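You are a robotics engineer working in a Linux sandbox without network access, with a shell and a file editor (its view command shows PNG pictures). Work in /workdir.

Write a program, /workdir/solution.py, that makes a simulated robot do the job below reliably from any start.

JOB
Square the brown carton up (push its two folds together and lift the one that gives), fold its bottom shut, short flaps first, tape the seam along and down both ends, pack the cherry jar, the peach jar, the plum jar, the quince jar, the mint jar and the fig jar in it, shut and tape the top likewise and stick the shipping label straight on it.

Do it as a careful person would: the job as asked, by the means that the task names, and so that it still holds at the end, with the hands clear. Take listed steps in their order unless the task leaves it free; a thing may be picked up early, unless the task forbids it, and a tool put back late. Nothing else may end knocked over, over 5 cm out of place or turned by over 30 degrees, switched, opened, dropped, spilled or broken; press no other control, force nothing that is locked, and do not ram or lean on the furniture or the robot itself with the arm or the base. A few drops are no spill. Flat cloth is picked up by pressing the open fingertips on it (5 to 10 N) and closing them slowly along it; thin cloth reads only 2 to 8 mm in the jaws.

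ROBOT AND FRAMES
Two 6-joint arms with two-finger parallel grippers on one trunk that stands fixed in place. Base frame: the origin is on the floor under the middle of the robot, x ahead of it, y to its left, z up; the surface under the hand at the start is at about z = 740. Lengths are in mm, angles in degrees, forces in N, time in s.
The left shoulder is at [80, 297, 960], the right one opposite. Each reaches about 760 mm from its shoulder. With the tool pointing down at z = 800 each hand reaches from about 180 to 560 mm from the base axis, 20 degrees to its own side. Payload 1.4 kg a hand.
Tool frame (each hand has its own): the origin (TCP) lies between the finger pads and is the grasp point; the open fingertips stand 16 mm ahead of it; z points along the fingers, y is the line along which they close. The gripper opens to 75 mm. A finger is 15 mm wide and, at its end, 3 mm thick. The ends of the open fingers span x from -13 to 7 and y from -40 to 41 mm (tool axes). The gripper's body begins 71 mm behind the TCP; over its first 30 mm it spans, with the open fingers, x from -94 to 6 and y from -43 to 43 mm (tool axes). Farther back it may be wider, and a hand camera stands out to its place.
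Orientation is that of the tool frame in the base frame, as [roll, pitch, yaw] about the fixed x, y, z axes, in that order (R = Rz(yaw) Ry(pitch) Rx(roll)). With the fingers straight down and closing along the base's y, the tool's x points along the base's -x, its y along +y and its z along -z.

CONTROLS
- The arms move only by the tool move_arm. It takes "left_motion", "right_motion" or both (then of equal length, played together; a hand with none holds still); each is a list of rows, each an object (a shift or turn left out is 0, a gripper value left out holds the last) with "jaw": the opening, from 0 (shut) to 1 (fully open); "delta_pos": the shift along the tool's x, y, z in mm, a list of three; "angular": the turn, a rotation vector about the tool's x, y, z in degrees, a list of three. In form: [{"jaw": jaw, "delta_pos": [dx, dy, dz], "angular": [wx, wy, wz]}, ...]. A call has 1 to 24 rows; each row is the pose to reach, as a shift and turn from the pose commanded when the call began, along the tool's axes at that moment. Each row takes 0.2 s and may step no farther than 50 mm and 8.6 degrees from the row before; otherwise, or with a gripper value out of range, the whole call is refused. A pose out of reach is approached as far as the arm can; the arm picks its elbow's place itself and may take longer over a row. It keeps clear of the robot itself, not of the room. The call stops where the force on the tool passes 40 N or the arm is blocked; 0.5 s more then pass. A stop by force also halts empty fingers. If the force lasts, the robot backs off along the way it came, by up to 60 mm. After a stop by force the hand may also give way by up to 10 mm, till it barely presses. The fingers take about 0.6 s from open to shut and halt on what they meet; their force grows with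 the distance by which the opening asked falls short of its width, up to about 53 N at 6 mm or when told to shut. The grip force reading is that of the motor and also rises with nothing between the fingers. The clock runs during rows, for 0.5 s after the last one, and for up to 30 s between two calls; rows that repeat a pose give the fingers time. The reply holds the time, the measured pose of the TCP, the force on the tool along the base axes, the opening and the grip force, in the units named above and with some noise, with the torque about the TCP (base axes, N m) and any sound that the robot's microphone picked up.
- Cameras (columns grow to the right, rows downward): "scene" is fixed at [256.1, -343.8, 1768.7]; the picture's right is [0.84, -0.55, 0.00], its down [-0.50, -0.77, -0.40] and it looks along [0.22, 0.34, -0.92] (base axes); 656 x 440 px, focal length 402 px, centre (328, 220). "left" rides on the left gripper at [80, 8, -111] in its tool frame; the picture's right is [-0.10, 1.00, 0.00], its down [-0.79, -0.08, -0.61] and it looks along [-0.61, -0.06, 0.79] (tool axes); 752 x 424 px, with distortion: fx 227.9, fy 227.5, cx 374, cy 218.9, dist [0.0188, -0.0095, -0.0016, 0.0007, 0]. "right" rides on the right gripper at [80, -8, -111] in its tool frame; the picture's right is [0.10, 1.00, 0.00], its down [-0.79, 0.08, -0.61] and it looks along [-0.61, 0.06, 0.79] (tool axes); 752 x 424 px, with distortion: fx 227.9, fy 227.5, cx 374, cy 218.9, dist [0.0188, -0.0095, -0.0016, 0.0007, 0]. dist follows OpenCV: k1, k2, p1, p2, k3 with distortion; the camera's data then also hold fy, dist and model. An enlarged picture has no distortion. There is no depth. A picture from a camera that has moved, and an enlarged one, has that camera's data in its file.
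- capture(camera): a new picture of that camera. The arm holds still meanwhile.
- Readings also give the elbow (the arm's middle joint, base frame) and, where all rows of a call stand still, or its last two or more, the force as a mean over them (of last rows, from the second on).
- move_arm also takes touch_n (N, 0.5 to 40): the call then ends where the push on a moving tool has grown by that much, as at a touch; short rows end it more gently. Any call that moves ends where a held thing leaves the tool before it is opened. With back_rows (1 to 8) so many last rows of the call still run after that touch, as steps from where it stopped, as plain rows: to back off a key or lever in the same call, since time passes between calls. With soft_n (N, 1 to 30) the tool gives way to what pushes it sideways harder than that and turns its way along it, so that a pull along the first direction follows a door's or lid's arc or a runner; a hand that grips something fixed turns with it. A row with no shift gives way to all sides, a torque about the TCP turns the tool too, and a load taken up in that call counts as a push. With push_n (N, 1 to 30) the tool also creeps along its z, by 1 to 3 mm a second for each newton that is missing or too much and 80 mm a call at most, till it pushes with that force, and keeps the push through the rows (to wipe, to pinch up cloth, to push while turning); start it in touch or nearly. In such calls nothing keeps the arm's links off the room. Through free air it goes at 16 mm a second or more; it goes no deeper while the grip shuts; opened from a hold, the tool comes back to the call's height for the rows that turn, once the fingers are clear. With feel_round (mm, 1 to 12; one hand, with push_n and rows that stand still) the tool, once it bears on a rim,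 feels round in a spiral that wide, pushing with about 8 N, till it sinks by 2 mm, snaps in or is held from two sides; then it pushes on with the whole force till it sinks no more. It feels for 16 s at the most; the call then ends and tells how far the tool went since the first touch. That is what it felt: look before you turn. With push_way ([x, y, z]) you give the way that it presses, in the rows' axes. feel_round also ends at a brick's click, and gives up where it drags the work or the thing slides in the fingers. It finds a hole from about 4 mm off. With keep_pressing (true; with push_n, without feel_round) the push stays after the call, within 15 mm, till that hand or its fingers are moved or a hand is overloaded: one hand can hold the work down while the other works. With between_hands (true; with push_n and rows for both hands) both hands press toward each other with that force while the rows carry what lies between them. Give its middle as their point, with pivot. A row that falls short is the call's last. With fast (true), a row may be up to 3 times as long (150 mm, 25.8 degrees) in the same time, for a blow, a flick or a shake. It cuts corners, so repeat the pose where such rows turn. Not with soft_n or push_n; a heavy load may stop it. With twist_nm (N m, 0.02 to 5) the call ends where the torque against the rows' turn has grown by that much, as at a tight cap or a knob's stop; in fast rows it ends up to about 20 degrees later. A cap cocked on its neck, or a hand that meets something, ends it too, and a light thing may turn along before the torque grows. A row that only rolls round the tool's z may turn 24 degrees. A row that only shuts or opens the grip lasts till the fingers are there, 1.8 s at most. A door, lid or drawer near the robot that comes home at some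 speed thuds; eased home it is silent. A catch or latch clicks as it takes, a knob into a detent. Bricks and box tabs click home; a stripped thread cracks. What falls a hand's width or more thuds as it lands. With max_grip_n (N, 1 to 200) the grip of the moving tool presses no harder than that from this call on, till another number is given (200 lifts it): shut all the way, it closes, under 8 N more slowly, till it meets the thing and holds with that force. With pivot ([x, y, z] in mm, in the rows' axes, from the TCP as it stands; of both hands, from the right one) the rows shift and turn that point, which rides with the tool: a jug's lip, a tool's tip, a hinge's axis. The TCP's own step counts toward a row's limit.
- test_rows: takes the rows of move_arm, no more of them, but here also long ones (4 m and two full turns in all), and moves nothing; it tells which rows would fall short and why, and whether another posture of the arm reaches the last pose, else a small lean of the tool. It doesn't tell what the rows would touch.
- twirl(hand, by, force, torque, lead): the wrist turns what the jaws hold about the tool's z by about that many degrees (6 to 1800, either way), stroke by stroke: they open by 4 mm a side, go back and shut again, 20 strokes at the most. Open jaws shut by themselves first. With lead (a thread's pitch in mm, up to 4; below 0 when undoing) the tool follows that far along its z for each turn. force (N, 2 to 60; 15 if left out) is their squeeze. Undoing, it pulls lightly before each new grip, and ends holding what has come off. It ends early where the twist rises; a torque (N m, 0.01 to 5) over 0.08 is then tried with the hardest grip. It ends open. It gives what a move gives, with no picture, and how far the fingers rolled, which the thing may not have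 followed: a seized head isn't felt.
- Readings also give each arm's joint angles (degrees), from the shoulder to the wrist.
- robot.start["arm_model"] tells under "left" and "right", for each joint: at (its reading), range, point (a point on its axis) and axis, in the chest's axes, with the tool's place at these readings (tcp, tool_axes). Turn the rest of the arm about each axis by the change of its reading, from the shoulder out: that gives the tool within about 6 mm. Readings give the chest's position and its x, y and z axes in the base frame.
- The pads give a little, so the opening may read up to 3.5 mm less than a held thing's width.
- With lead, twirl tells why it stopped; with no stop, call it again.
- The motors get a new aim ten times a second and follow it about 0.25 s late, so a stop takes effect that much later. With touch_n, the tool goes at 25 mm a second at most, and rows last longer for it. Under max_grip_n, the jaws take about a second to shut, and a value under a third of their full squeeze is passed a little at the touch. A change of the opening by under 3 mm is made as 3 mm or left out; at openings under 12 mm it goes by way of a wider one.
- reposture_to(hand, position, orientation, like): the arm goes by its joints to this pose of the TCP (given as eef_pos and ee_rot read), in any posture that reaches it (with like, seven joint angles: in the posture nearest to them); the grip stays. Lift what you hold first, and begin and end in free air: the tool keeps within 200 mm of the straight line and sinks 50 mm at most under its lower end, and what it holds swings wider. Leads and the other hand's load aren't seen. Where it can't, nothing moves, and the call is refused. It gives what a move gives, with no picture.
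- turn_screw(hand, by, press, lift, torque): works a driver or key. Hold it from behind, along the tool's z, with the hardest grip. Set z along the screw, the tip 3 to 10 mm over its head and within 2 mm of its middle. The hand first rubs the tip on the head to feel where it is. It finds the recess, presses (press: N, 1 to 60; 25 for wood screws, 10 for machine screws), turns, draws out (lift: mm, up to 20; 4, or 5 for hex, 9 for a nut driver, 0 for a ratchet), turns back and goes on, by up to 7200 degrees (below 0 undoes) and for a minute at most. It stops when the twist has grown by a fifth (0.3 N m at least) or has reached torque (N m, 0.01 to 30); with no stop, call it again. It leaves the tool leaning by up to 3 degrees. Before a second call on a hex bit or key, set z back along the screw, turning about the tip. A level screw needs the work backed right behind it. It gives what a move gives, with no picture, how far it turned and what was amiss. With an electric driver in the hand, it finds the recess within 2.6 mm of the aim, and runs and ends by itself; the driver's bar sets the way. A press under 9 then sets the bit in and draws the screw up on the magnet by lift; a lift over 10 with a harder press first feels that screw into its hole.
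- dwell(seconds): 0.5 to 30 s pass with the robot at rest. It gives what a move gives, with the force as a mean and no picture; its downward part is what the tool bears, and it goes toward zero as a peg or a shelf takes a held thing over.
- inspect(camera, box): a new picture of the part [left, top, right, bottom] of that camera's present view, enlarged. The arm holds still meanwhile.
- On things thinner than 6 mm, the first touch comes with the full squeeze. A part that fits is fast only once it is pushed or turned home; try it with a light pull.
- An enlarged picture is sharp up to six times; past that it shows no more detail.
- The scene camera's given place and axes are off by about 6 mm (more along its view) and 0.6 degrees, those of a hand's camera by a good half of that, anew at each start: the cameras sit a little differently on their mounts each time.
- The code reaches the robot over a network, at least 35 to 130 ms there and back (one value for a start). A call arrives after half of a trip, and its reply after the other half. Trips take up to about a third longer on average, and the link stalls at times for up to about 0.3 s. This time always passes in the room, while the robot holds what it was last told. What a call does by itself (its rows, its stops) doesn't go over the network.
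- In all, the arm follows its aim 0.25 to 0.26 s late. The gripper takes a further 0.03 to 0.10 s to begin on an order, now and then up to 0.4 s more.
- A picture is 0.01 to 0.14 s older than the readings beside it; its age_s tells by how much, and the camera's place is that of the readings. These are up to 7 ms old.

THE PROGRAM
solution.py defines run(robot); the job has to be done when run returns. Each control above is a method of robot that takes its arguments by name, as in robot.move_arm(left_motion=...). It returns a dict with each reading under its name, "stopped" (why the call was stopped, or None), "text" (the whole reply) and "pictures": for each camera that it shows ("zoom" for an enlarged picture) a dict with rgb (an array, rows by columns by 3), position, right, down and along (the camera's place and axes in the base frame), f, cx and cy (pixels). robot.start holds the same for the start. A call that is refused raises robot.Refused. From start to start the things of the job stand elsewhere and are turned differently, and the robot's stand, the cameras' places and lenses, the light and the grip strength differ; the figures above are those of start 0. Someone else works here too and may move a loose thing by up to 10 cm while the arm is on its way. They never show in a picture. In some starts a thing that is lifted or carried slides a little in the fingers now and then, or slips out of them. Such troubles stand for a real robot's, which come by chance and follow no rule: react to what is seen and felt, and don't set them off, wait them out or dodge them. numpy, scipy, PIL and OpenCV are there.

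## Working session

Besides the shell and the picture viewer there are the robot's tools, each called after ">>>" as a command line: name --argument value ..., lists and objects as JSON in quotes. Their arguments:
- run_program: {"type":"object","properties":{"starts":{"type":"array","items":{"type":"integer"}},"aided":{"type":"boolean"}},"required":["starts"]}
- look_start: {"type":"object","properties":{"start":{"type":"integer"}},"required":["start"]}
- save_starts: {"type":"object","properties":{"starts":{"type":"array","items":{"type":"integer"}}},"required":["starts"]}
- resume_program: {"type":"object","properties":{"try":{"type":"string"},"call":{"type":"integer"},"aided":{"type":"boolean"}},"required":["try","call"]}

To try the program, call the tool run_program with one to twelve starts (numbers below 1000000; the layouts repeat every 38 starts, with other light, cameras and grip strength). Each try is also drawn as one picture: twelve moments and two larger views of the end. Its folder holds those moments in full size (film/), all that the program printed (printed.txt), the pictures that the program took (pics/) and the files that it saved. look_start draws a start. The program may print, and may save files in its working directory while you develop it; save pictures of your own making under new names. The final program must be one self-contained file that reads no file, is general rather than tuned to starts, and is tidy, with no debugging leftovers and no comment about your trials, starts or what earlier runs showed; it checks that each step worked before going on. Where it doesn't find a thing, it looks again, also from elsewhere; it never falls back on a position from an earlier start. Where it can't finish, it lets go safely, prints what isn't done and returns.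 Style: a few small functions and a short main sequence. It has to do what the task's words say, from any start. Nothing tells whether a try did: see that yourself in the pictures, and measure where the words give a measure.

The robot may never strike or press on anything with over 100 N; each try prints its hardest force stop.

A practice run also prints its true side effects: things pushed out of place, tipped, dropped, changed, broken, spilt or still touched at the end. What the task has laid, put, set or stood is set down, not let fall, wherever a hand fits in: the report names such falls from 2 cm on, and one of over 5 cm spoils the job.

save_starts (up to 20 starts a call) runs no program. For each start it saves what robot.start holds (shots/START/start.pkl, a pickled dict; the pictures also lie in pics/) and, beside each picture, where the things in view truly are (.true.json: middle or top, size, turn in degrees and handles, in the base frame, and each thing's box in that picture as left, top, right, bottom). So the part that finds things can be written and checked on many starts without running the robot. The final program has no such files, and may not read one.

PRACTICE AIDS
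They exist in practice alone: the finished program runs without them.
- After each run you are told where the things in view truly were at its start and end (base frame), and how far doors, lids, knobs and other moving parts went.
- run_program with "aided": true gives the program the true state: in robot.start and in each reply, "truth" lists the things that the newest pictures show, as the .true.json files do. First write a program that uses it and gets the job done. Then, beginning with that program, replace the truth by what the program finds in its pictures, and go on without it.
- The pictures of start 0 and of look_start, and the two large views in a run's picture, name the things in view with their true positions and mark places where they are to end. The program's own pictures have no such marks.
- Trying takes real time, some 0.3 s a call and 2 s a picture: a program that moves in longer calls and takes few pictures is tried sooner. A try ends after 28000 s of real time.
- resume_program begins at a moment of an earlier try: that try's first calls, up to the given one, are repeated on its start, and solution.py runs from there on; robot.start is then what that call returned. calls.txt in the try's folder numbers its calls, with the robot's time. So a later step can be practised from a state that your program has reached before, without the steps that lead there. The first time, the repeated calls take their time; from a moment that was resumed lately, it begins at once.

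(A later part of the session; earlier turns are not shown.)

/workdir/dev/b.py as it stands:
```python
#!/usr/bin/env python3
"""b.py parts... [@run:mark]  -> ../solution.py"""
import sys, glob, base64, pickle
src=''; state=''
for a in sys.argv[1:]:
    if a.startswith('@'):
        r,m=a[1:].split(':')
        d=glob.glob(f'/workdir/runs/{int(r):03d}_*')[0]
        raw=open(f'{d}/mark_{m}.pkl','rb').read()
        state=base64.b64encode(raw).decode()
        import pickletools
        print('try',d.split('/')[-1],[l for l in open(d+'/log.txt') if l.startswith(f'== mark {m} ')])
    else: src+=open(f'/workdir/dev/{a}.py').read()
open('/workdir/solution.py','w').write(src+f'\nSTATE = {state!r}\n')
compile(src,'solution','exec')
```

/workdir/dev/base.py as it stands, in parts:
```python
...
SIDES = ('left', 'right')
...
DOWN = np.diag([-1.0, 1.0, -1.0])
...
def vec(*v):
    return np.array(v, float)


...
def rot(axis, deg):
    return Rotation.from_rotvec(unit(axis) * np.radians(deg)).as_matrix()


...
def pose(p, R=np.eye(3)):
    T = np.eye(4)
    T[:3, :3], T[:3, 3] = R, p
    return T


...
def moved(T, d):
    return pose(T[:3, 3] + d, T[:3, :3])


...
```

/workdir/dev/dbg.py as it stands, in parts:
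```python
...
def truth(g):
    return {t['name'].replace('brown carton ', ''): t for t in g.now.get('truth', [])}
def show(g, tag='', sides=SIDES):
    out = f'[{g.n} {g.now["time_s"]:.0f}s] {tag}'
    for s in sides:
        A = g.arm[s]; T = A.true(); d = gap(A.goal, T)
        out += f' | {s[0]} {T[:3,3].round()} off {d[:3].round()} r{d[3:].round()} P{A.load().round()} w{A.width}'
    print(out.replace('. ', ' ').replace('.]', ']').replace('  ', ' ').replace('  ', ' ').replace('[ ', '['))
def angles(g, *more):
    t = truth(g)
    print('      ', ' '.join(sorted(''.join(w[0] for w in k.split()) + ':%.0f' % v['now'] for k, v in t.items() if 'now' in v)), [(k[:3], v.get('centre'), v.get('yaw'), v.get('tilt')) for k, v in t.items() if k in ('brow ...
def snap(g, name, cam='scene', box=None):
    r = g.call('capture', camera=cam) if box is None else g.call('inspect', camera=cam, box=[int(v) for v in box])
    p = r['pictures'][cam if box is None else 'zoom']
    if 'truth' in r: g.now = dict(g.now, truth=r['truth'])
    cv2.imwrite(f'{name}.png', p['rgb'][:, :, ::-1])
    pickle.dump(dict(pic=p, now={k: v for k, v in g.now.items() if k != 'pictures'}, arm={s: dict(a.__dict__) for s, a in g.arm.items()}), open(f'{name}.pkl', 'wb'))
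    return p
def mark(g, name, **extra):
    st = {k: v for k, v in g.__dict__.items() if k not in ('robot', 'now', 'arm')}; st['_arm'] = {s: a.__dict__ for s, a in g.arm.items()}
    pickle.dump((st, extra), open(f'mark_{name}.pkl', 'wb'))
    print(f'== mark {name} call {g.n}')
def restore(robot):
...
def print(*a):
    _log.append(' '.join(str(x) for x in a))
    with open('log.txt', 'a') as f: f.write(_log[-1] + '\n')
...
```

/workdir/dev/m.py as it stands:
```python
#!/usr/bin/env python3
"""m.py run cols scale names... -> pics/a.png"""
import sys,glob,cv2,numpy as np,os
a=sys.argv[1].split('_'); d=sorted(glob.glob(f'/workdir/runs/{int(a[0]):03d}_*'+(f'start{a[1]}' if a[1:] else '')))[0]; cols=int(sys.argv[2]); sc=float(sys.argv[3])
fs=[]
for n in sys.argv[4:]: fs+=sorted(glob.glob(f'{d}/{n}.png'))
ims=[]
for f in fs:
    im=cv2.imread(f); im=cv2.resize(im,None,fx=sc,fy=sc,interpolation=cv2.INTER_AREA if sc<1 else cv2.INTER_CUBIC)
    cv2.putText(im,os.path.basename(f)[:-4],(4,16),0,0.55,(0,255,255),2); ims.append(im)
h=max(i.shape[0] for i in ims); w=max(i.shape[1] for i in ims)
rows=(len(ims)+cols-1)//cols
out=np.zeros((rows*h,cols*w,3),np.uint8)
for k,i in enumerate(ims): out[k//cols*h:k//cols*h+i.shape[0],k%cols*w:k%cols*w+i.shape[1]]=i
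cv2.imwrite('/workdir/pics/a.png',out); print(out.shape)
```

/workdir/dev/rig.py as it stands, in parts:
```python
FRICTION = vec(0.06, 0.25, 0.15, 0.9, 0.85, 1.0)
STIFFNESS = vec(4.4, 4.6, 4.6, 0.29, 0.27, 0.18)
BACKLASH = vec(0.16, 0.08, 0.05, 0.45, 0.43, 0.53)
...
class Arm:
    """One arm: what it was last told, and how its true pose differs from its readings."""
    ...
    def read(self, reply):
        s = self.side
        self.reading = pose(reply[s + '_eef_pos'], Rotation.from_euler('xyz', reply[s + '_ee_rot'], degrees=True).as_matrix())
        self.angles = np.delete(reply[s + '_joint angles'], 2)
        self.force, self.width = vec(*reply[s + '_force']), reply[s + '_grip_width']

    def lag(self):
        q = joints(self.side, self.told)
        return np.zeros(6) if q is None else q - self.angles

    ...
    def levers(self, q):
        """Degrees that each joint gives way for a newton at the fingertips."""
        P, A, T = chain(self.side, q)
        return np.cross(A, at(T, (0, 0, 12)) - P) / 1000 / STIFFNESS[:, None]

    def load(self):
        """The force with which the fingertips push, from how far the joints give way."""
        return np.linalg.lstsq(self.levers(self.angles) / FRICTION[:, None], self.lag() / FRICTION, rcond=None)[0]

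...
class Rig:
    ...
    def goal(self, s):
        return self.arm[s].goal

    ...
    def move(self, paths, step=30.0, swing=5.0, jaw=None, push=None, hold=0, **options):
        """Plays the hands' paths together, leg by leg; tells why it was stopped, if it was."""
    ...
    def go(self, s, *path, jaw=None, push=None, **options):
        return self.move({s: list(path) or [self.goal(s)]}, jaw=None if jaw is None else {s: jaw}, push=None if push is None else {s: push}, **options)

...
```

View /workdir/pics/a.png

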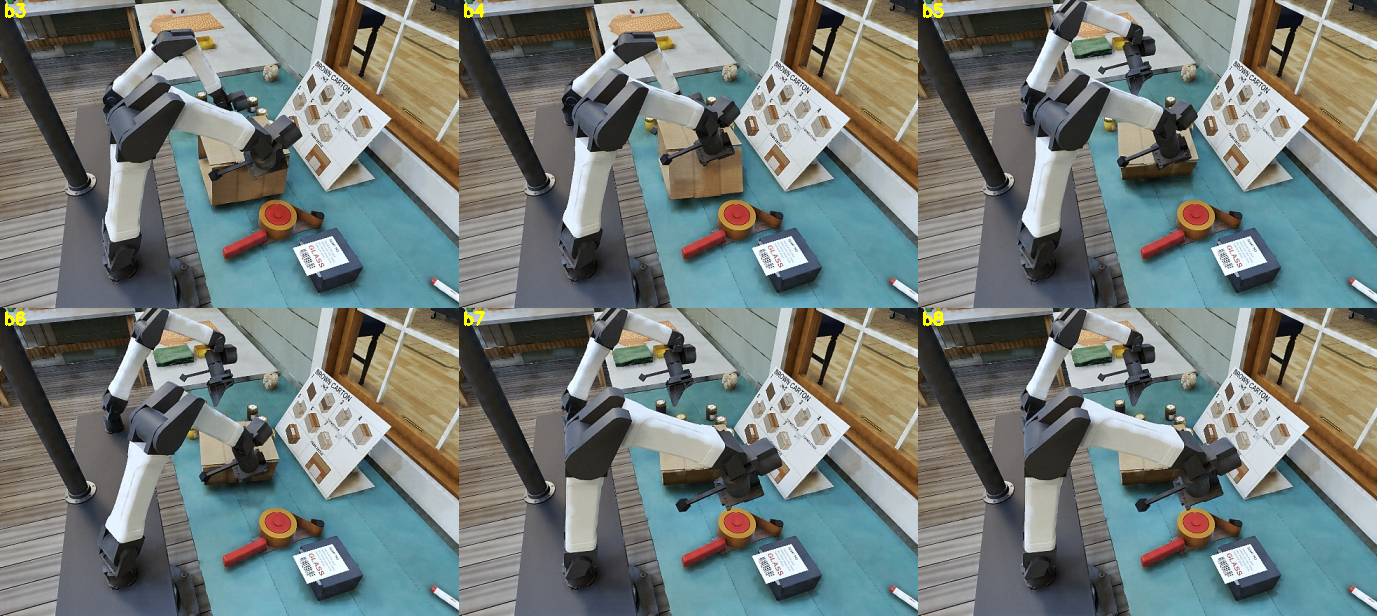

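```bash
cd /workdir
for d in runs/00[3-9]*; do echo $d: $(ls $d | grep png | tr '\n' ' ') ; done; ls runs/003_start29/pics runs/004_start29/pics; ls pics
```

```text
runs/003_start29: b1_zoom.png b2_zoom.png b3_zoom.png b4_zoom.png board_zoom.png film.png gun_zoom.png gunr_zoom.png
runs/004_start29: film.png s0.png s1.png v0.png v1.png v2.png v3.png v4.png v5.png z0.png z1.png z2.png z3.png z4.png z5.png
runs/005_start37: a0.png a1.png a2.png b10.png b20.png b40.png b60.png b80.png b90.png c0.png c1.png film.png l1.png r1.png
runs/006_start29: c0.png c1.png film.png o0.png o1.png
runs/007_start37: a1.png a2.png b10.png b20.png b40.png b60.png b80.png b90.png c0.png c1.png film.png l1.png r1.png
runs/008_start29: film.png left00.png left01.png left02.png left03.png left04.png left05.png left06.png left07.png left08.png left09.png left10.png left11.png left12.png left13.png left14.png left15.png left16.png left17.png left18.png left19.png left20.png left21.png right00.png right01.png right02.png right03.png right04.png right05.png right06.png right07.png right08.png right09.png right10.png right11.png right12.png right13.png right14.png right15.png right16.png right17.png right18.png right19.png right20.png right21.png scene.png
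runs/008_start37: film.png left00.png left01.png left02.png left03.png left04.png left05.png left06.png left07.png left08.png left09.png left10.png left11.png left12.png left13.png left14.png left15.png left16.png left17.png left18.png left19.png left20.png left21.png right00.png right01.png right02.png right03.png right04.png right05.png right06.png right07.png right08.png right09.png right10.png right11.png right12.png right13.png right14.png right15.png right16.png right17.png right18.png right19.png right20.png right21.png scene.png
runs/009_start29: film.png left00.png left01.png left02.png left03.png left04.png left05.png left06.png left07.png left08.png left09.png left10.png left11.png left12.png left13.png left14.png left15.png left16.png left17.png left18.png left19.png left20.png left21.png left22.png left23.png left24.png left25.png left26.png left27.png left28.png left29.png left30.png left31.png left32.png left33.png left34.png left35.png right00.png right01.png right02.png right03.png right04.png right05.png right06.png right07.png right08.png right09.png right10.png right11.png right12.png right13.png right14.png right15.png right16.png right17.png right18.png right19.png right20.png right21.png right22.png right23.png right24.png right25.png right26.png right27.png right28.png right29.png right30.png right31.png right32.png right33.png right34.png right35.png
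runs/009_start37: film.png left00.png left01.png left02.png left03.png left04.png left05.png left06.png left07.png left08.png left09.png left10.png left11.png left12.png left13.png left14.png left15.png left16.png left17.png left18.png left19.png left20.png left21.png left22.png left23.png left24.png left25.png left26.png left27.png left28.png left29.png left30.png left31.png left32.png left33.png left34.png left35.png right00.png right01.png right02.png right03.png right04.png right05.png right06.png right07.png right08.png right09.png right10.png right11.png right12.png right13.png right14.png right15.png right16.png right17.png right18.png right19.png right20.png right21.png right22.png right23.png right24.png right25.png right26.png right27.png right28.png right29.png right30.png right31.png right32.png right33.png right34.png right35.png
runs/003_start29/pics:
000_left.json
000_left.png
000_right.json
000_right.png
000_scene.json
000_scene.png
001_zoom.json
001_zoom.png
002_zoom.json
002_zoom.png
003_zoom.json
003_zoom.png
004_zoom.json
004_zoom.png
005_zoom.json
005_zoom.png
006_zoom.json
006_zoom.png
007_zoom.json
007_zoom.png

runs/004_start29/pics:
000_left.json
000_left.png
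000_right.json
000_right.png
000_scene.json
000_scene.png
002_right.json
002_right.png
003_zoom.json
003_zoom.png
005_right.json
005_right.png
006_zoom.json
006_zoom.png
009_right.json
009_right.png
010_zoom.json
010_zoom.png
013_right.json
013_right.png
014_zoom.json
014_zoom.png
016_right.json
016_right.png
017_zoom.json
017_zoom.png
020_right.json
020_right.png
021_zoom.json
021_zoom.png
023_zoom.json
023_zoom.png
024_zoom.json
024_zoom.png
a.png
b.png
m0.png
m1.png
m2.png
m3.png
m4.png
m5.png
m6.png
```

```bash
cd /workdir/dev; ./m.py 3 2 1 gun_zoom board_zoom; cp ../pics/a.png ../pics/b.png; ./m.py 4 3 0.7 'z*'
```

```text
(440, 1312, 3)
(590, 1578, 3)
```

View /workdir/pics/b.png

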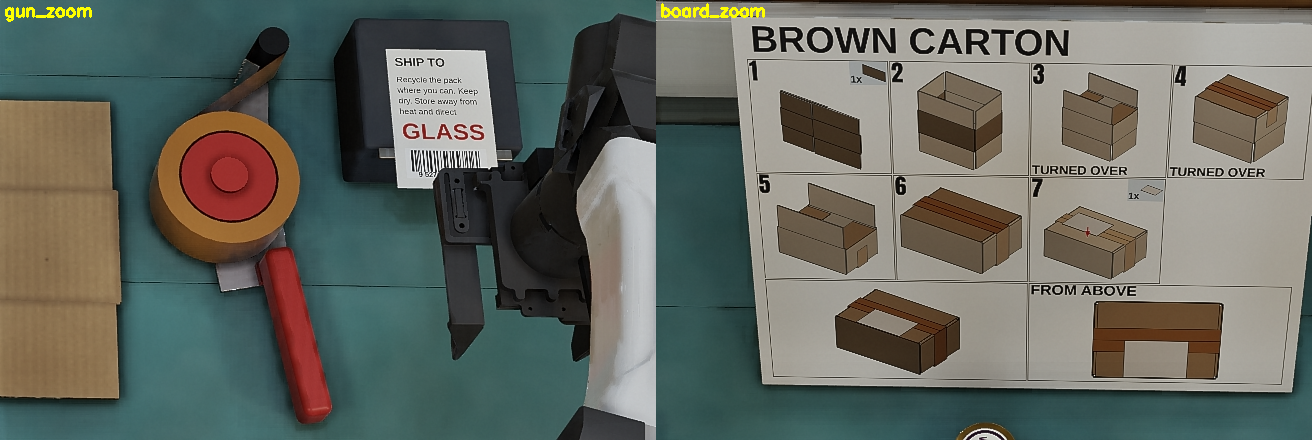

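View /workdir/pics/a.png

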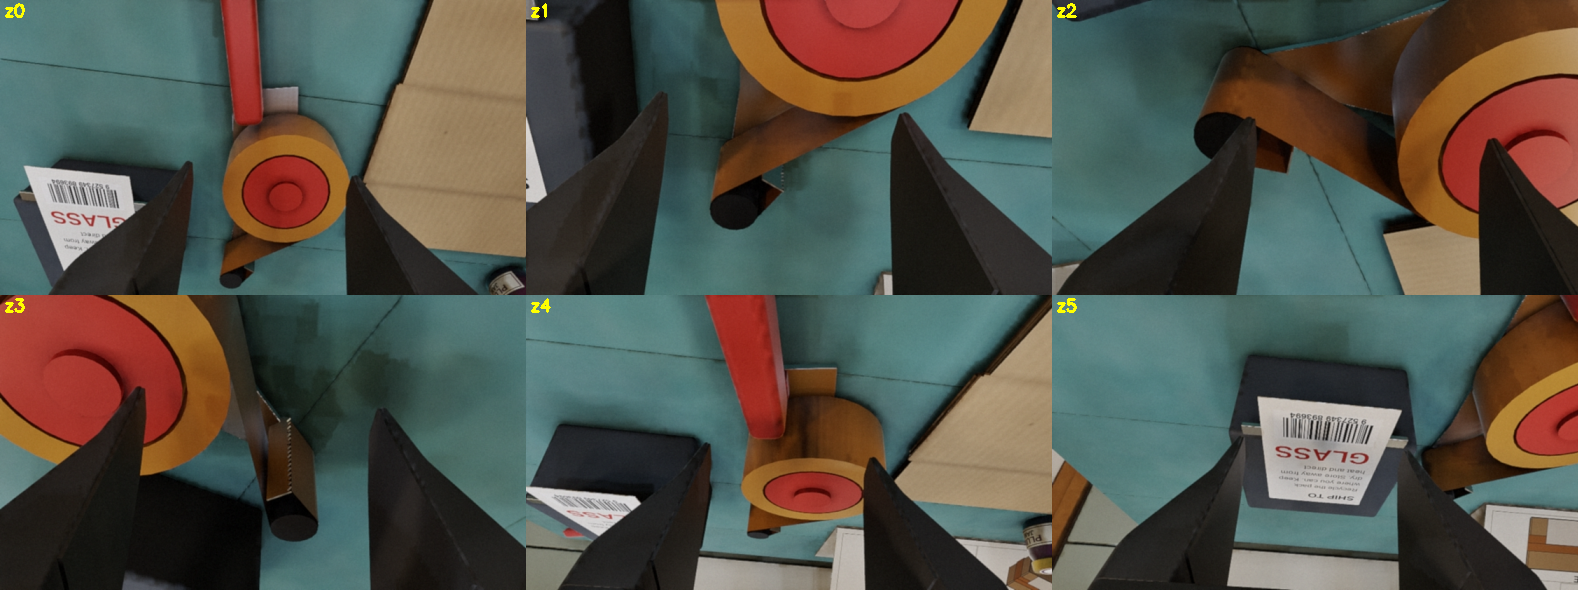

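```bash
cd /workdir/dev
cat >> dbg.py <<'EOF'
NOM = {'left wall': (111.5,0,0), 'right wall': (-111.5,0,0), 'front wall': (0,-76.5,0), 'back wall': (0,76.5,0)}
for _w in list(NOM):
    for _e, _s in (('top', 1), ('bottom', -1)):
        NOM[_w.split()[0] + f' {_e} flap'] = NOM[_w][:2] + (_s * (42 if _w[0] in 'lr' else 46),)
def truebox(g, name='t'):
    snap(g, name); t = truth(g); t['front wall'] = t['brown carton']
    a = np.array([NOM[k] for k in NOM if k in t], float); b = np.array([t[k]['pivot' if 'flap' in k else 'centre'] for k in NOM if k in t])
    Rm = Rotation.align_vectors(b - b.mean(0), a - a.mean(0))[0].as_matrix()
    B = pose(b.mean(0) - Rm @ a.mean(0), Rm)
    angles(g); print('       box', B[:3, 3], 'x', (B[:3, 0] * 100).round(), 'z', (B[:3, 2] * 100).round())
    return B
EOF
cat > s1.py <<'EOF'
L, R = SIDES
def held(p, Rm, local=(0, 0, 16)):
    return pose(np.asarray(p, float) - Rm @ vec(*local), Rm)
def sc(deg):
    return np.sin(np.radians(deg)), np.cos(np.radians(deg))

def square(g, x0, yl, yl2):
    RL = lambda t: rot(X,-t)@rot(Y,-5)@DOWN
    RR = lambda t: rot(X,t)@rot(Y,-20)@DOWN
    def stop(y, z=744, t=25): return held((x0, y, z), RL(t))
    def hook(y, z, t): return held((x0, y, z), RR(t), (0, -22.5, 16))
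    def corner(th, y, t, deep):
        s, c = sc(th)
        return hook(y-220-150*c-3*s, 743+(150+8)*s-deep, t)
    def both(l, r, f, **o): return g.move({L:l, R:r}, push={L:(0,-f,0),R:(0,f,0)}, **o)
    g.move({L: stop(yl+10, 860), R: hook(yl-378, 860, 18)}, jaw={L:0,R:45})
    g.move({L: stop(yl+10), R: hook(yl-378, 743, 18)}, step=15); show(g)
    both(stop(yl+2), hook(yl-370, 743, 18), 7, step=3); show(g,'in')
    both(stop(yl+2), hook(yl-367, 790, 20), 9, step=8); show(g,'lift'); snap(g,'a0'); angles(g)
    both([stop(yl+2)]*5, [hook(yl-364, 795, 22)]*5, 28); show(g,'pop'); snap(g,'a1'); angles(g)
    both(stop(yl+2), [corner(a, yl, 24, 4) for a in (24,28,32,36,40)], 5); show(g,40); snap(g,'a2'); angles(g)
    both([stop(yl+4+(yl2-yl)*k/10, 746) for k in range(1,11)], [corner(40+5*k, yl+(yl2-yl)*k/10, 24, 4+k*.8) for k in range(1,11)], 3, step=10); show(g,90); snap(g,'a3'); angles(g)
    mark(g,'d0')
    def press(th, t):
        s, c = sc(th)
        return held((x0, yl2-220-150*c+42, 746+150*s), RR(t), (0, 24, 16))
    g.go(R, press(93, 20), push=(0,2,-10), step=5); show(g,'press'); snap(g,'a4'); angles(g)
    g.go(L, moved(g.goal(L),(0,30,5)), stop(yl2+130, 900), stop(yl2+160, 960), push=(0,0,0)); snap(g,'a5'); angles(g)
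    g.go(R, *[press(a, 20-(a-90)*.4) for a in range(95,151,5)], step=8); show(g,150); snap(g,'a6'); angles(g)
    mark(g,'d60')
    g.go(R, *[press(a, 20-(a-90)*.4) for a in range(145,99,-5)], step=8, push=(0,0,-6)); show(g,100); snap(g,'a7'); angles(g)
    g.go(R, press(92, 19), moved(press(90, 19),(0,0,10)),  moved(press(90, 19),(0,-10,60)), step=8, push=(0,0,0))
EOF
cat > e3.py <<'EOF'
def run(robot):
    g, _ = restore(robot)
    square(g, 440, 220, 110)
    truebox(g,'a8')
    mark(g,'square')
EOF
cat > l.sh <<'EOF'
#!/bin/bash
# l.sh cols scale globs : log + montage of the newest run
d=$(ls -d /workdir/runs/* | tail -1); n=$(basename $d | cut -d_ -f1); echo $d; cut -c1-230 $d/log.txt; grep -A12 Traceback $d/printed.txt
[ -n "$1" ] && /workdir/dev/m.py $((10#$n)) "$@"
EOF
chmod +x l.sh; ./b.py base rig calv dbg s1 e3
```

```text
(no output)
```

>>> run_program --starts '[37]' --aided true

```text
start 37: the program ran to its end; ended at 33 s after 21 calls; force stops 0; side effects: none; picture: runs/014_start37/film.png
truly, at the start (base frame, mm): brown carton middle [440.0, 110.0, 742.0], turned -90.0 degrees; cherry jar middle [634.0, 268.0, 770.0], turned 34.0 degrees; brown carton inside top [400.0, 110.0, 818.0], turned -90.0 degrees; peach jar middle [479.0, 336.0, 770.0], turned -90.0 degrees; plum jar middle [425.0, 478.0, 770.0], turned -170.0 degrees; quince jar middle [345.0, 316.0, 770.0], turned 68.0 degrees; mint jar middle [628.0, 180.0, 770.0], turned 109.0 degrees; fig jar middle [629.0, 368.0, 770.0], turned 34.0 degrees; shipping label middle [525.0, -390.0, 815.0], turned -90.0 degrees; brown carton back bottom flap middle [356.0, -40.0, 751.0], turned to 0.0 degrees (shut 90.0, open 0.0); brown carton right bottom flap middle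 [360.0, -75.0, 744.0], turned to -0.0 degrees (shut 90.0, open 0.0); brown carton left bottom flap middle [360.0, 145.0, 748.0], turned to 0.0 degrees (shut 90.0, open 0.0); brown carton front bottom flap middle [356.0, 110.0, 742.0], turned to 0.0 degrees (shut 90.0, open 0.0); brown carton back wall middle [440.0, -40.0, 751.0], turned to 178.0 degrees (shut 90.0, open 0.0); brown carton right wall middle [440.0, -75.0, 744.0], turned to 2.0 degrees (shut 90.0, open 0.0); brown carton left wall middle [440.0, 145.0, 748.0], turned to 2.0 degrees (shut 90.0, open 0.0)
truly, at the end (base frame, mm): brown carton middle [432.0, 131.0, 742.0], turned -90.0 degrees; cherry jar middle [634.0, 268.0, 770.0], turned 34.0 degrees; brown carton inside top [393.0, 131.0, 818.0], turned -90.0 degrees; peach jar middle [479.0, 336.0, 770.0], turned -90.0 degrees; plum jar middle [425.0, 478.0, 770.0], turned -170.0 degrees; quince jar middle [345.0, 316.0, 770.0], turned 68.0 degrees; mint jar middle [628.0, 180.0, 770.0], turned 109.0 degrees; fig jar middle [629.0, 368.0, 770.0], turned 34.0 degrees; shipping label middle [525.0, -390.0, 815.0], turned -90.0 degrees; brown carton right wall middle [433.0, -54.0, 744.0], turned to 2.0 degrees (shut 90.0, open 0.0); brown carton back wall middle [433.0, -19.0, 751.0], turned to 178.0 degrees (shut 90.0, open 0.0); brown carton right bottom flap middle [353.0, -54.0, 744.0], turned to 0.0 degrees (shut 90.0, open 0.0); brown carton right top flap middle [513.0, -54.0, 744.0], turned to 0.0 degrees (shut 90.0, open 0.0); brown carton back bottom flap middle [349.0, -19.0, 751.0], turned to 0.3 degrees (shut 90.0, open 0.0); brown carton back top flap middle [517.0, -19.0, 751.0], turned to 0.3 degrees (shut 90.0, open 0.0); red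 tape gun middle [449.0, -252.0, 769.0], turned 6.0 degrees
truly, parts that move: brown carton back bottom flap turns from 90 (shut) to 0 (open) degrees: 0 at the start, 0 to 0.3 on the way, 0.3 at the end; brown carton right bottom flap turns from 90 (shut) to 0 (open) degrees: -0 at the start, -0 to -0 on the way, 0 at the end; brown carton left bottom flap turns from 90 (shut) to 0 (open) degrees: 0 at the start, 0 to 0.1 on the way, 0.1 at the end; brown carton front bottom flap turns from 90 (shut) to 0 (open) degrees: 0 at the start, 0 to 0.2 on the way, 0.1 at the end; brown carton back wall turns from 90 (shut) to 0 (open) degrees: 178 at the start, 178 to 178 on the way, 178 at the end; brown carton right wall turns from 90 (shut) to 0 (open) degrees: 2 at the start, 2 to 2 on the way, 2 at the end; brown carton left wall turns from 90 (shut) to 0 (open) degrees: 2 at the start, 2 to 2 on the way, 2 at the end; brown carton left top flap turns from 90 (shut) to 0 (open) degrees: 0 at the start, 0 to 0 on the way, 0 at the end
```

```bash
/workdir/dev/l.sh 3 0.65 'a[1346-8]'
```

```text
/workdir/runs/014_start37
[2 4s] | l [438 232 759] off [-0 -5 1] r[-1 0 1] P[0 3 1] w0.0 | r [435 -139 767] off [0 2 3] r[2 -0 2] P[3 3 -7] w44.8
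[3 6s] in | l [439 226 759] off [0 -3 1] r[-1 0 0] P[-0 -8 -4] w0.0 | r [437 -134 765] off [2 -0 1] r[-0 -1 -0] P[3 9 -4] w45.4
[4 8s] lift | l [440 224 760] off [1 -4 2] r[-1 -0 0] P[0 -8 -1] w0.0 | r [432 -132 811] off [-2 -1 -1] r[-0 1 -0] P[-3 4 8] w45.4
       bbf:0 btf:0 bw:178 lbf:0 ltf:0 lw:2 rbf:-0 [('bro', [439.0, 110.0, 755.0], -90.0, 7)]
[6 9s] pop | l [433 174 786] off [-6 -55 27] r[-15 3 2] P[0 -4 -1] w0.0 | r [427 -78 842] off [-7 51 25] r[14 2 3] P[-1 2 6] w45.4
       bw:178 fbf:0 ftf:0 lbf:0 ltf:-0 lw:2 rbf:0 [('bro', [433.0, 165.0, 765.0], -90.0, 12)]
[8 11s] 40 | l [439 208 766] off [-0 -21 7] r[-5 1 2] P[0 2 0] w0.0 | r [434 -88 869] off [-1 14 6] r[4 0 -1] P[-1 -1 4] w45.1
       bw:178 fbf:0 ftf:-0 lbf:0 ltf:0 lw:2 rw:2 [('bro', [433.0, 169.0, 742.0], -90.0, 0)]
[10 16s] 90 | l [441 115 765] off [2 -6 5] r[-2 0 1] P[1 -4 -7] w0.0 | r [432 -92 915] off [-2 7 3] r[1 0 -0] P[-0 -0 0] w45.1
       btf:0 bw:178 fbf:0 ftf:0 lbf:0 ltf:0 lw:2 [('bro', [434.0, 127.0, 742.0], -90.0, 0)]
== mark d0 call 11
[12 17s] press | l [441 114 765] off [2 -6 5] r[-2 0 1] P[1 -3 -6] w0.0 | r [420 -92 888] off [-14 -4 -14] r[-2 3 -0] P[-0 -2 2] w45.1
       bw:178 fbf:0 ftf:0 lbf:0 ltf:0 lw:2 rw:2 [('bro', [434.0, 127.0, 742.0], -90.0, 0)]
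       bbf:0 btf:0 bw:178 rbf:0 rtf:0 rw:2 [('bro', [432.0, 131.0, 742.0], -90.0, 0)]
[16 25s] 150 | l [438 275 975] off [-1 -2 1] r[-1 0 -1] P[-2 0 -3] w0.0 | r [427 39 828] off [-8 0 -10] r[0 2 -1] P[-1 1 -1] w45.1
       bbf:0 btf:0 bw:178 fbf:0 lw:2 rbf:0 rw:2 [('bro', [432.0, 131.0, 742.0], -90.0, 0)]
== mark d60 call 17
[18 30s] 100 | l [438 275 975] off [-0 -2 1] r[-1 0 -1] P[-2 0 -3] w0.0 | r [426 -75 892] off [-8 -6 -10] r[-2 2 1] P[0 -3 4] w45.1
       bbf:0 btf:0 bw:178 rbf:0 rtf:0 rw:2 [('bro', [432.0, 131.0, 742.0], -90.0, 0)]
       bbf:0 btf:0 bw:178 rbf:0 rtf:0 rw:2 [('bro', [432.0, 131.0, 742.0], -90.0, 0)]
       box [432.5  37.7 761.9] x [-1. 75. 66.] z [100.   0.   0.]
== mark square call 21
(572, 1278, 3)
```

View /workdir/pics/a.png

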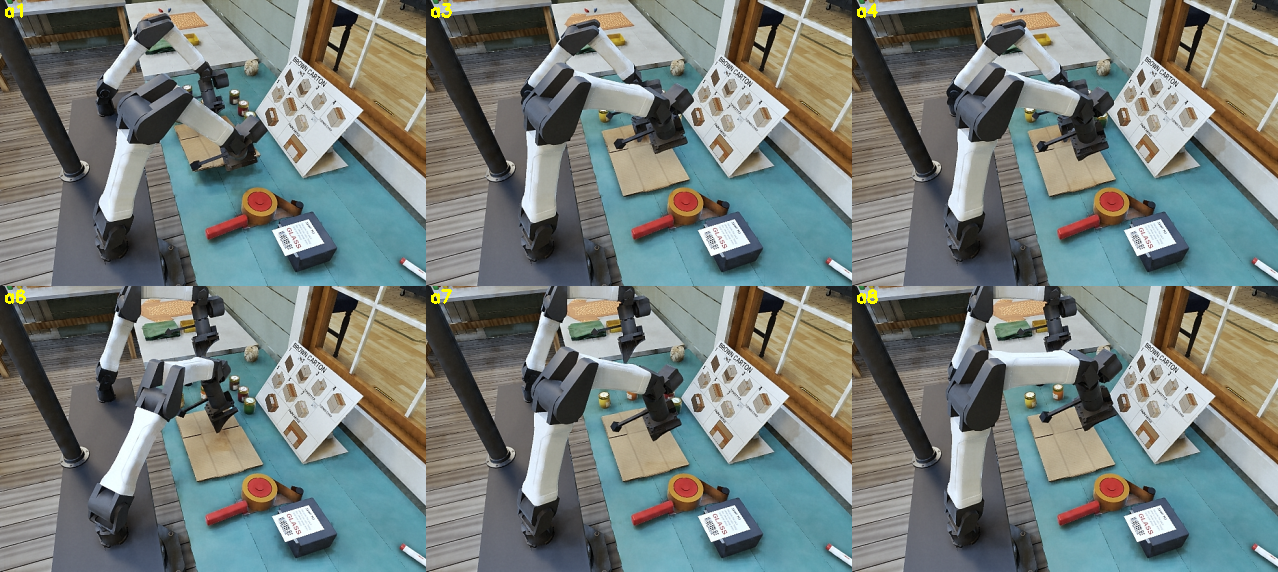

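```bash
cd /workdir/dev; python3 - <<'EOF'
s=open('s1.py').read()
a=s.index("    def both(");b=s.index("    mark(g,'d0')")
s=s[:a]+'''    def both(l, r, f, down, **o): return g.move({L:l, R:r}, push={L:(0,-f*.6,-down),R:(0,f,0)}, **o)
    g.move({L: stop(yl+9, 860, 14), R: hook(yl-378, 860, 18)}, jaw={L:0,R:45})
    g.move({L: stop(yl+9, 741, 14), R: hook(yl-378, 743, 18)}, step=15); show(g)
    l0 = stop(yl+9, 740, 14)
    both(l0, hook(yl-364, 743, 18), 7, 10, step=3); show(g,'in')
    both(l0, hook(yl-361, 790, 20), 9, 10, step=8); show(g,'lift'); snap(g,'a0'); angles(g)
    both([l0]*5, [hook(yl-358, 795, 22)]*5, 26, 15); show(g,'pop'); snap(g,'a1'); angles(g)
    both(l0, [corner(a, yl+6, 24, 4) for a in (24,28,32,36,40)], 5, 8); show(g,40); snap(g,'a2'); angles(g)
    both([stop(yl+9, 740, 14+4*k) for k in range(1,6)], [corner(40+10*k, yl+6, 24, 4+k*1.6) for k in range(1,6)], 3, 0, step=12); show(g,90); snap(g,'a2b'); angles(g)
    both([stop(yl+9, 746, 34), stop(yl2+3, 746, 34)], [corner(90, yl+6, 24, 12), corner(90, yl2, 24, 12)], 3, 0, step=12); show(g,90); snap(g,'a3'); angles(g)
'''+s[b:]
s=s.replace("def stop(y, z=744, t=25)","def stop(y, z=744, t=34)")
open('s1.py','w').write(s)
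EOF
./b.py base rig calv dbg s1 e3
```

```text
(no output)
```

>>> run_program --starts '[37]' --aided true

```text
start 37: the program ran to its end; ended at 35 s after 23 calls; force stops 1, the hardest at 46 N; side effects: none; picture: runs/015_start37/film.png
truly, at the start (base frame, mm): brown carton middle [440.0, 110.0, 742.0], turned -90.0 degrees; cherry jar middle [634.0, 268.0, 770.0], turned 34.0 degrees; brown carton inside top [400.0, 110.0, 818.0], turned -90.0 degrees; peach jar middle [479.0, 336.0, 770.0], turned -90.0 degrees; plum jar middle [425.0, 478.0, 770.0], turned -170.0 degrees; quince jar middle [345.0, 316.0, 770.0], turned 68.0 degrees; mint jar middle [628.0, 180.0, 770.0], turned 109.0 degrees; fig jar middle [629.0, 368.0, 770.0], turned 34.0 degrees; shipping label middle [525.0, -390.0, 815.0], turned -90.0 degrees; brown carton back bottom flap middle [356.0, -40.0, 751.0], turned to 0.0 degrees (shut 90.0, open 0.0); brown carton right bottom flap middle [360.0, -75.0, 744.0], turned to -0.0 degrees (shut 90.0, open 0.0); brown carton left bottom flap middle [360.0, 145.0, 748.0], turned to 0.0 degrees (shut 90.0, open 0.0); brown carton front bottom flap middle [356.0, 110.0, 742.0], turned to 0.0 degrees (shut 90.0, open 0.0); brown carton back wall middle [440.0, -40.0, 751.0], turned to 178.0 degrees (shut 90.0, open 0.0); brown carton right wall middle [440.0, -75.0, 744.0], turned to 2.0 degrees (shut 90.0, open 0.0); brown carton left wall middle [440.0, 145.0, 748.0], turned to 2.0 degrees (shut 90.0, open 0.0)
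truly, at the end (base frame, mm): brown carton middle [437.0, 138.0, 742.0], turned -93.0 degrees; cherry jar middle [634.0, 268.0, 770.0], turned 34.0 degrees; brown carton inside top [397.0, 140.0, 818.0], turned -93.0 degrees; peach jar middle [480.0, 346.0, 770.0], turned -88.0 degrees; plum jar middle [425.0, 478.0, 770.0], turned -170.0 degrees; quince jar middle [345.0, 316.0, 770.0], turned 68.0 degrees; mint jar middle [628.0, 180.0, 770.0], turned 109.0 degrees; fig jar middle [629.0, 368.0, 770.0], turned 34.0 degrees; shipping label middle [525.0, -390.0, 815.0], turned -90.0 degrees; brown carton right wall middle [429.0, -47.0, 744.0], turned to 2.0 degrees (shut 90.0, open 0.0); brown carton back wall middle [430.0, -12.0, 751.0], turned to 178.0 degrees (shut 90.0, open 0.0); brown carton right top flap middle [508.0, -50.0, 744.0], turned to -0.1 degrees (shut 90.0, open 0.0); brown carton right bottom flap middle [349.0, -43.0, 744.0], turned to -0.0 degrees (shut 90.0, open 0.0); brown carton back top flap middle [514.0, -15.0, 751.0], turned to 0.4 degrees (shut 90.0, open 0.0); brown carton back bottom flap middle [346.0, -8.0, 751.0], turned to 0.4 degrees (shut 90.0, open 0.0); brown carton left wall middle [438.0, 173.0, 748.0], turned to 2.0 degrees (shut 90.0, open 0.0)
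truly, parts that move: brown carton back bottom flap turns from 90 (shut) to 0 (open) degrees: 0 at the start, 0 to 0.4 on the way, 0.4 at the end; brown carton right bottom flap turns from 90 (shut) to 0 (open) degrees: -0 at the start, -0 to -0 on the way, -0 at the end; brown carton left bottom flap turns from 90 (shut) to 0 (open) degrees: 0 at the start, 0 to 0 on the way, -0 at the end; brown carton front bottom flap turns from 90 (shut) to 0 (open) degrees: 0 at the start, 0 to 0.2 on the way, 0.2 at the end; brown carton back wall turns from 90 (shut) to 0 (open) degrees: 178 at the start, 178 to 178 on the way, 178 at the end; brown carton right wall turns from 90 (shut) to 0 (open) degrees: 2 at the start, 2 to 2 on the way, 2 at the end; brown carton left wall turns from 90 (shut) to 0 (open) degrees: 2 at the start, 2 to 2 on the way, 2 at the end; brown carton left top flap turns from 90 (shut) to 0 (open) degrees: 0 at the start, 0 to 0 on the way, 0 at the end
```

```bash
/workdir/dev/l.sh
```

```text
/workdir/runs/015_start37
[2 4s] | l [438 229 756] off [-1 -4 -1] r[-1 0 1] P[1 1 1] w0.0 | r [435 -139 768] off [1 2 3] r[2 -0 2] P[3 3 -8] w44.8
[3 6s] in | l [439 231 753] off [0 -1 -2] r[-1 0 1] P[0 -3 -8] w0.0 | r [438 -128 766] off [4 -1 1] r[-1 -1 -0] P[2 7 -3] w45.4
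[4 8s] lift | l [439 231 754] off [0 -2 -2] r[-1 0 1] P[-0 -4 -9] w0.0 | r [432 -126 811] off [-2 -1 -1] r[-0 1 -0] P[-3 3 9] w45.4
       bbf:0 bw:178 lbf:0 ltf:0 lw:2 rbf:-0 rtf:-0 rw:2 [('bro', [439.0, 116.0, 755.0], -91.0, 7)]
[6 10s] pop | l [438 229 753] off [-0 -4 -2] r[-1 0 1] P[0 -12 -11] w0.0 | r [432 -120 819] off [-3 3 1] r[-0 1 0] P[-3 15 10] w46.8
       bbf:0 btf:0 bw:178 lbf:0 ltf:0 lw:2 rbf:-0 [('bro', [440.0, 117.0, 757.0], -90.0, 8)]
[8 11s] 40 | l [439 231 754] off [1 -2 -2] r[-1 0 1] P[0 -3 -7] w0.0 | r [432 -115 855] off [-3 -19 -8] r[-6 -0 -1] P[-2 7 7] w45.9
       bbf:0 bw:178 lbf:0 ltf:0 lw:2 rbf:-0 rtf:-0 rw:2 [('bro', [439.0, 118.0, 768.0], -91.0, 14)]
[10 15s] 90 | l [442 252 752] off [3 15 -1] r[3 -2 -1] P[-0 -6 -1] w0.0 | r [420 -71 891] off [-14 -88 -21] r[-23 2 -1] P[5 26 -9] w47.3
       bw:178 lbf:-0 ltf:0 lw:2 rbf:-0 rtf:-0 rw:2 [('bro', [436.0, 141.0, 782.0], -93.0, 21)]
   >> ['stopped in row 7 (left hand): the force on the tool passed its limit at 46 N (the readings are from after the stop); the commanded pose is now the measured one']
[12 17s] 90 | l [442 246 754] off [0 0 0] r[0 0 0] P[0 -1 -1] w0.0 | r [430 -80 897] off [0 0 0] r[0 0 0] P[0 -1 1] w45.4
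       bw:178 lbf:-0 ltf:0 lw:2 rbf:-0 rtf:-0 rw:2 [('bro', [439.0, 136.0, 783.0], -91.0, 22)]
== mark d0 call 13
[14 19s] press | l [442 246 754] off [-0 0 0] r[-0 -0 -0] P[0 -1 -0] w0.0 | r [421 -91 887] off [-14 -3 -15] r[-2 3 -0] P[-1 -6 8] w45.1
       bw:178 lbf:-0 ltf:0 lw:2 rbf:-0 rtf:-0 rw:2 [('bro', [436.0, 135.0, 779.0], -93.0, 20)]
       bbf:0 btf:0 bw:178 rbf:-0 rtf:-0 rw:2 [('bro', [437.0, 138.0, 742.0], -93.0, 0)]
[18 27s] 150 | l [434 281 974] off [-4 2 1] r[-2 0 -2] P[-1 -6 -7] w0.0 | r [423 51 831] off [-12 12 -6] r[2 3 -1] P[2 -2 -12] w45.1
       bbf:0 btf:0 bw:178 fbf:0 lw:2 rbf:-0 rw:2 [('bro', [437.0, 138.0, 742.0], -93.0, 0)]
== mark d60 call 19
[20 32s] 100 | l [435 281 974] off [-4 2 1] r[-2 0 -2] P[-1 -6 -8] w0.0 | r [427 -66 895] off [-7 4 -7] r[0 2 0] P[0 -5 3] w45.1
       bbf:0 btf:0 bw:178 rbf:-0 rtf:-0 rw:2 [('bro', [437.0, 138.0, 742.0], -93.0, 0)]
       bbf:0 btf:0 bw:178 lw:2 rbf:-0 rtf:-0 rw:2 [('bro', [437.0, 138.0, 742.0], -93.0, 0)]
       box [432.8  50.  740.2] x [ 4. 92. 39.] z [100.  -4.   1.]
== mark square call 23
```

```bash
cd /workdir/dev; cat > t3.py <<'EOF'
import glob,pickle
exec(open('base.py').read()+open('rig.py').read())
np.set_printoptions(precision=2,suppress=True,linewidth=200)
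for f in ('015_start37/a0','015_start37/a1','015_start37/a2b','010_start37/b60'):
    d=pickle.load(open(f'../runs/{f}.pkl','rb'))
    for s in SIDES:
        A=Arm.__new__(Arm); A.__dict__.update(d['arm'][s])
        print(f,s,A.lag(),A.levers(A.angles)@getattr(A,'push',np.zeros(3)),A.force,d['now'][s+'_ft_torque'],A.load())
EOF
python3 t3.py
```

```text
015_start37/a0 left [ 0.31  0.59  0.58 -1.28 -1.62  0.82] [ 0.47  0.77  0.36 -0.78 -1.58  0.65] [ 4.   5.9 12.8] [0.05, 0.19, -0.04] [-0.02 -4.   -9.48]
015_start37/a0 right [ 0.33 -0.42 -0.22 -1.47 -6.02  2.76] [ 0.77 -0.09 -0.24 -2.29 -5.05  2.03] [-0.2 -6.2 -4.2] [-0.33, -0.18, -0.05] [-3.23  3.    8.8 ]
015_start37/a1 left [ 0.99  0.95  0.41 -1.84 -6.98  2.86] [ 1.34  1.13  0.49 -1.66 -7.03  2.72] [ 4.4 14.9 16.8] [-0.04, 0.17, -0.11] [  0.32 -12.18 -10.74]
015_start37/a1 right [  1.24  -0.31  -0.37  -6.5  -15.41   6.2 ] [  2.23  -0.25  -0.68  -6.5  -14.27   5.76] [ -3.8 -22.8   0.5] [-0.58, -0.05, 0.01] [-3.01 14.7  10.48]
015_start37/a2b left [ 0.49  0.87 -0.02  0.84 -4.85  1.07] [ 0.15  0.01  0.01  0.12 -1.03  0.38] [-0.7  7.6  9.5] [0.41, 0.03, -0.02] [-0.43 -6.2  -0.82]
015_start37/a2b right [  1.72   0.74  -0.82 -14.29 -16.7    8.72] [ 0.25 -0.03 -0.11 -1.45 -1.66  0.73] [ -7.1 -31.5   8.2] [-0.51, 0.02, 0.15] [ 5.46 26.27 -9.34]
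010_start37/b60 left [ 0.57 -0.14  0.56 -0.68 -2.8   1.23] [0. 0. 0. 0. 0. 0.] [0.1 6.9 3.4] [-0.11, -0.05, -0.02] [-0.5  -6.59 -3.85]
010_start37/b60 right [  1.79   0.09  -0.51  -3.93 -11.86   5.9 ] [0. 0. 0. 0. 0. 0.] [ -2.  -21.8   2.7] [-0.16, -0.06, 0.13] [-1.48 19.86 -0.25]
```

```bash
cd /workdir/dev
python3 - <<'EOF'
s=open('rig.py').read()
s=s.replace("vec(4.4, 4.6, 4.6,","vec(5.3, 4.6, 4.6,")
s=s.replace("return np.linalg.lstsq(self.levers(self.angles) / FRICTION[:, None], self.lag() / FRICTION, rcond=None)[0]","doubt = FRICTION + 0.25\n        return np.linalg.lstsq(self.levers(self.angles) / doubt[:, None], self.lag() / doubt, rcond=None)[0]")
open('rig.py','w').write(s)
s=open('s1.py').read()
a=s.index("    g.move({L: stop(yl+9, 860, 14)");b=s.index("    mark(g,'d0')")
s=s[:a]+'''    def shove(y, z, t): return held((x0, y, z), RR(t))
    def arc(th, t, deep):
        s, c = sc(th)
        return shove(yl+6-220-150*c-3*s-4, 743+150*s-deep, t)
    g.move({L: stop(yl+9, 860, 32), R: shove(yl-380, 860, 5)}, jaw={L:0,R:0})
    g.move({L: stop(yl+9, 741, 32), R: shove(yl-380, 742, 5)}, step=15); show(g)
    l0 = stop(yl+9, 740, 32)
    both(l0, shove(yl-368, 742, 5), 8, 10, step=3); show(g,'in')
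    both(l0, shove(yl-365, 790, 5), 10, 10, step=8); show(g,'lift')
    both([l0]*3, [shove(yl-362, 792, 8)]*3, 25, 15); show(g,'load'); snap(g,'a0'); angles(g)
    both(l0, shove(yl-360, 796, 20), 25, 15, swing=3); show(g,'pop'); snap(g,'a0'); angles(g)
    both(l0, shove(yl-358, 800, 30), 25, 15, swing=3); show(g,'pop'); snap(g,'a1'); angles(g)
    both(l0, [arc(a, 30, 3) for a in (26,30,35,40)], 6, 8); show(g,40); snap(g,'a2'); angles(g)
    both(l0, [arc(a, 30, 3+(a-40)*.2) for a in range(45,86,5)], 3, 6); show(g,85); snap(g,'a2b'); angles(g)
    both(l0, [arc(a, 30, 3+(a-40)*.2) for a in range(75,24,-10)]+[moved(arc(25,25,0),(0,-20,0)), moved(arc(25,20,0),(0,-20,40))], 0, 3); show(g,25); snap(g,'a2c'); angles(g)
    g.go(R, moved(corner(25, yl+6, 24, 0),(0,-20,35)), jaw=45)
    g.go(R, moved(corner(25, yl+6, 24, 0),(0,-20,-10)), corner(25, yl+6, 24, 8)); show(g,'V')
    both([stop(yl+9, 740, 32)], [corner(30+10*k, yl+6, 24, 8+k) for k in range(0,7)], 3, 0, step=12); show(g,90); snap(g,'a2d'); angles(g)
    both([stop(yl+9, 745, 34), stop(yl2+3, 745, 34)], [corner(90, yl+6, 24, 14), corner(90, yl2, 24, 14)], 3, 0, step=12); show(g,90); snap(g,'a3'); angles(g)
'''+s[b:]
open('s1.py','w').write(s)
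EOF
./b.py base rig calv dbg s1 e3
```

```text
(no output)
```

>>> run_program --starts '[37]' --aided true

```text
start 37: the program ran to its end; ended at 47 s after 32 calls; force stops 1, the hardest at 44 N; side effects: none; picture: runs/016_start37/film.png
truly, at the start (base frame, mm): brown carton middle [440.0, 110.0, 742.0], turned -90.0 degrees; cherry jar middle [634.0, 268.0, 770.0], turned 34.0 degrees; brown carton inside top [400.0, 110.0, 818.0], turned -90.0 degrees; peach jar middle [479.0, 336.0, 770.0], turned -90.0 degrees; plum jar middle [425.0, 478.0, 770.0], turned -170.0 degrees; quince jar middle [345.0, 316.0, 770.0], turned 68.0 degrees; mint jar middle [628.0, 180.0, 770.0], turned 109.0 degrees; fig jar middle [629.0, 368.0, 770.0], turned 34.0 degrees; shipping label middle [525.0, -390.0, 815.0], turned -90.0 degrees; brown carton back bottom flap middle [356.0, -40.0, 751.0], turned to 0.0 degrees (shut 90.0, open 0.0); brown carton right bottom flap middle [360.0, -75.0, 744.0], turned to -0.0 degrees (shut 90.0, open 0.0); brown carton left bottom flap middle [360.0, 145.0, 748.0], turned to 0.0 degrees (shut 90.0, open 0.0); brown carton front bottom flap middle [356.0, 110.0, 742.0], turned to 0.0 degrees (shut 90.0, open 0.0); brown carton back wall middle [440.0, -40.0, 751.0], turned to 178.0 degrees (shut 90.0, open 0.0); brown carton right wall middle [440.0, -75.0, 744.0], turned to 2.0 degrees (shut 90.0, open 0.0); brown carton left wall middle [440.0, 145.0, 748.0], turned to 2.0 degrees (shut 90.0, open 0.0)
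truly, at the end (base frame, mm): brown carton middle [440.0, -27.0, 742.0], turned -87.0 degrees; cherry jar middle [634.0, 268.0, 770.0], turned 34.0 degrees; brown carton inside top [401.0, -29.0, 818.0], turned -87.0 degrees; peach jar middle [479.0, 336.0, 770.0], turned -90.0 degrees; plum jar middle [425.0, 478.0, 770.0], turned -170.0 degrees; quince jar middle [345.0, 316.0, 770.0], turned 68.0 degrees; mint jar middle [628.0, 180.0, 770.0], turned 109.0 degrees; fig jar middle [629.0, 368.0, 770.0], turned 34.0 degrees; shipping label middle [525.0, -390.0, 815.0], turned -90.0 degrees; brown carton back wall middle [440.0, -29.0, 895.0], turned to 90.9 degrees (shut 90.0, open 0.0); brown carton back bottom flap middle [357.0, -33.0, 895.0], turned to 0.0 degrees (shut 90.0, open 0.0); brown carton back top flap middle [524.0, -24.0, 895.0], turned to 0.0 degrees (shut 90.0, open 0.0); brown carton right wall middle [446.0, -139.0, 819.0], turned to 89.1 degrees (shut 90.0, open 0.0); brown carton right bottom flap middle [367.0, -144.0, 818.0], turned to -0.0 degrees (shut 90.0, open 0.0); brown carton right top flap middle [526.0, -135.0, 818.0], turned to -0.0 degrees (shut 90.0, open 0.0); brown carton left wall middle [434.0, 84.0, 819.0], turned to 89.1 degrees (shut 90.0, open 0.0)
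truly, parts that move: brown carton back bottom flap turns from 90 (shut) to 0 (open) degrees: 0 at the start, 0 to 0 on the way, 0 at the end; brown carton right bottom flap turns from 90 (shut) to 0 (open) degrees: -0 at the start, -0 to -0 on the way, -0 at the end; brown carton left bottom flap turns from 90 (shut) to 0 (open) degrees: 0 at the start, 0 to 0 on the way, 0 at the end; brown carton front bottom flap turns from 90 (shut) to 0 (open) degrees: 0 at the start, 0 to 0.3 on the way, 0.3 at the end; brown carton back wall turns from 90 (shut) to 0 (open) degrees: 178 at the start, 45 to 178 on the way, 90.9 at the end; brown carton right wall turns from 90 (shut) to 0 (open) degrees: 2 at the start, 2 to 135 on the way, 89.1 at the end; brown carton left wall turns from 90 (shut) to 0 (open) degrees: 2 at the start, 2 to 100.2 on the way, 89.1 at the end; brown carton left top flap turns from 90 (shut) to 0 (open) degrees: 0 at the start, 0 to 0 on the way, 0 at the end
```

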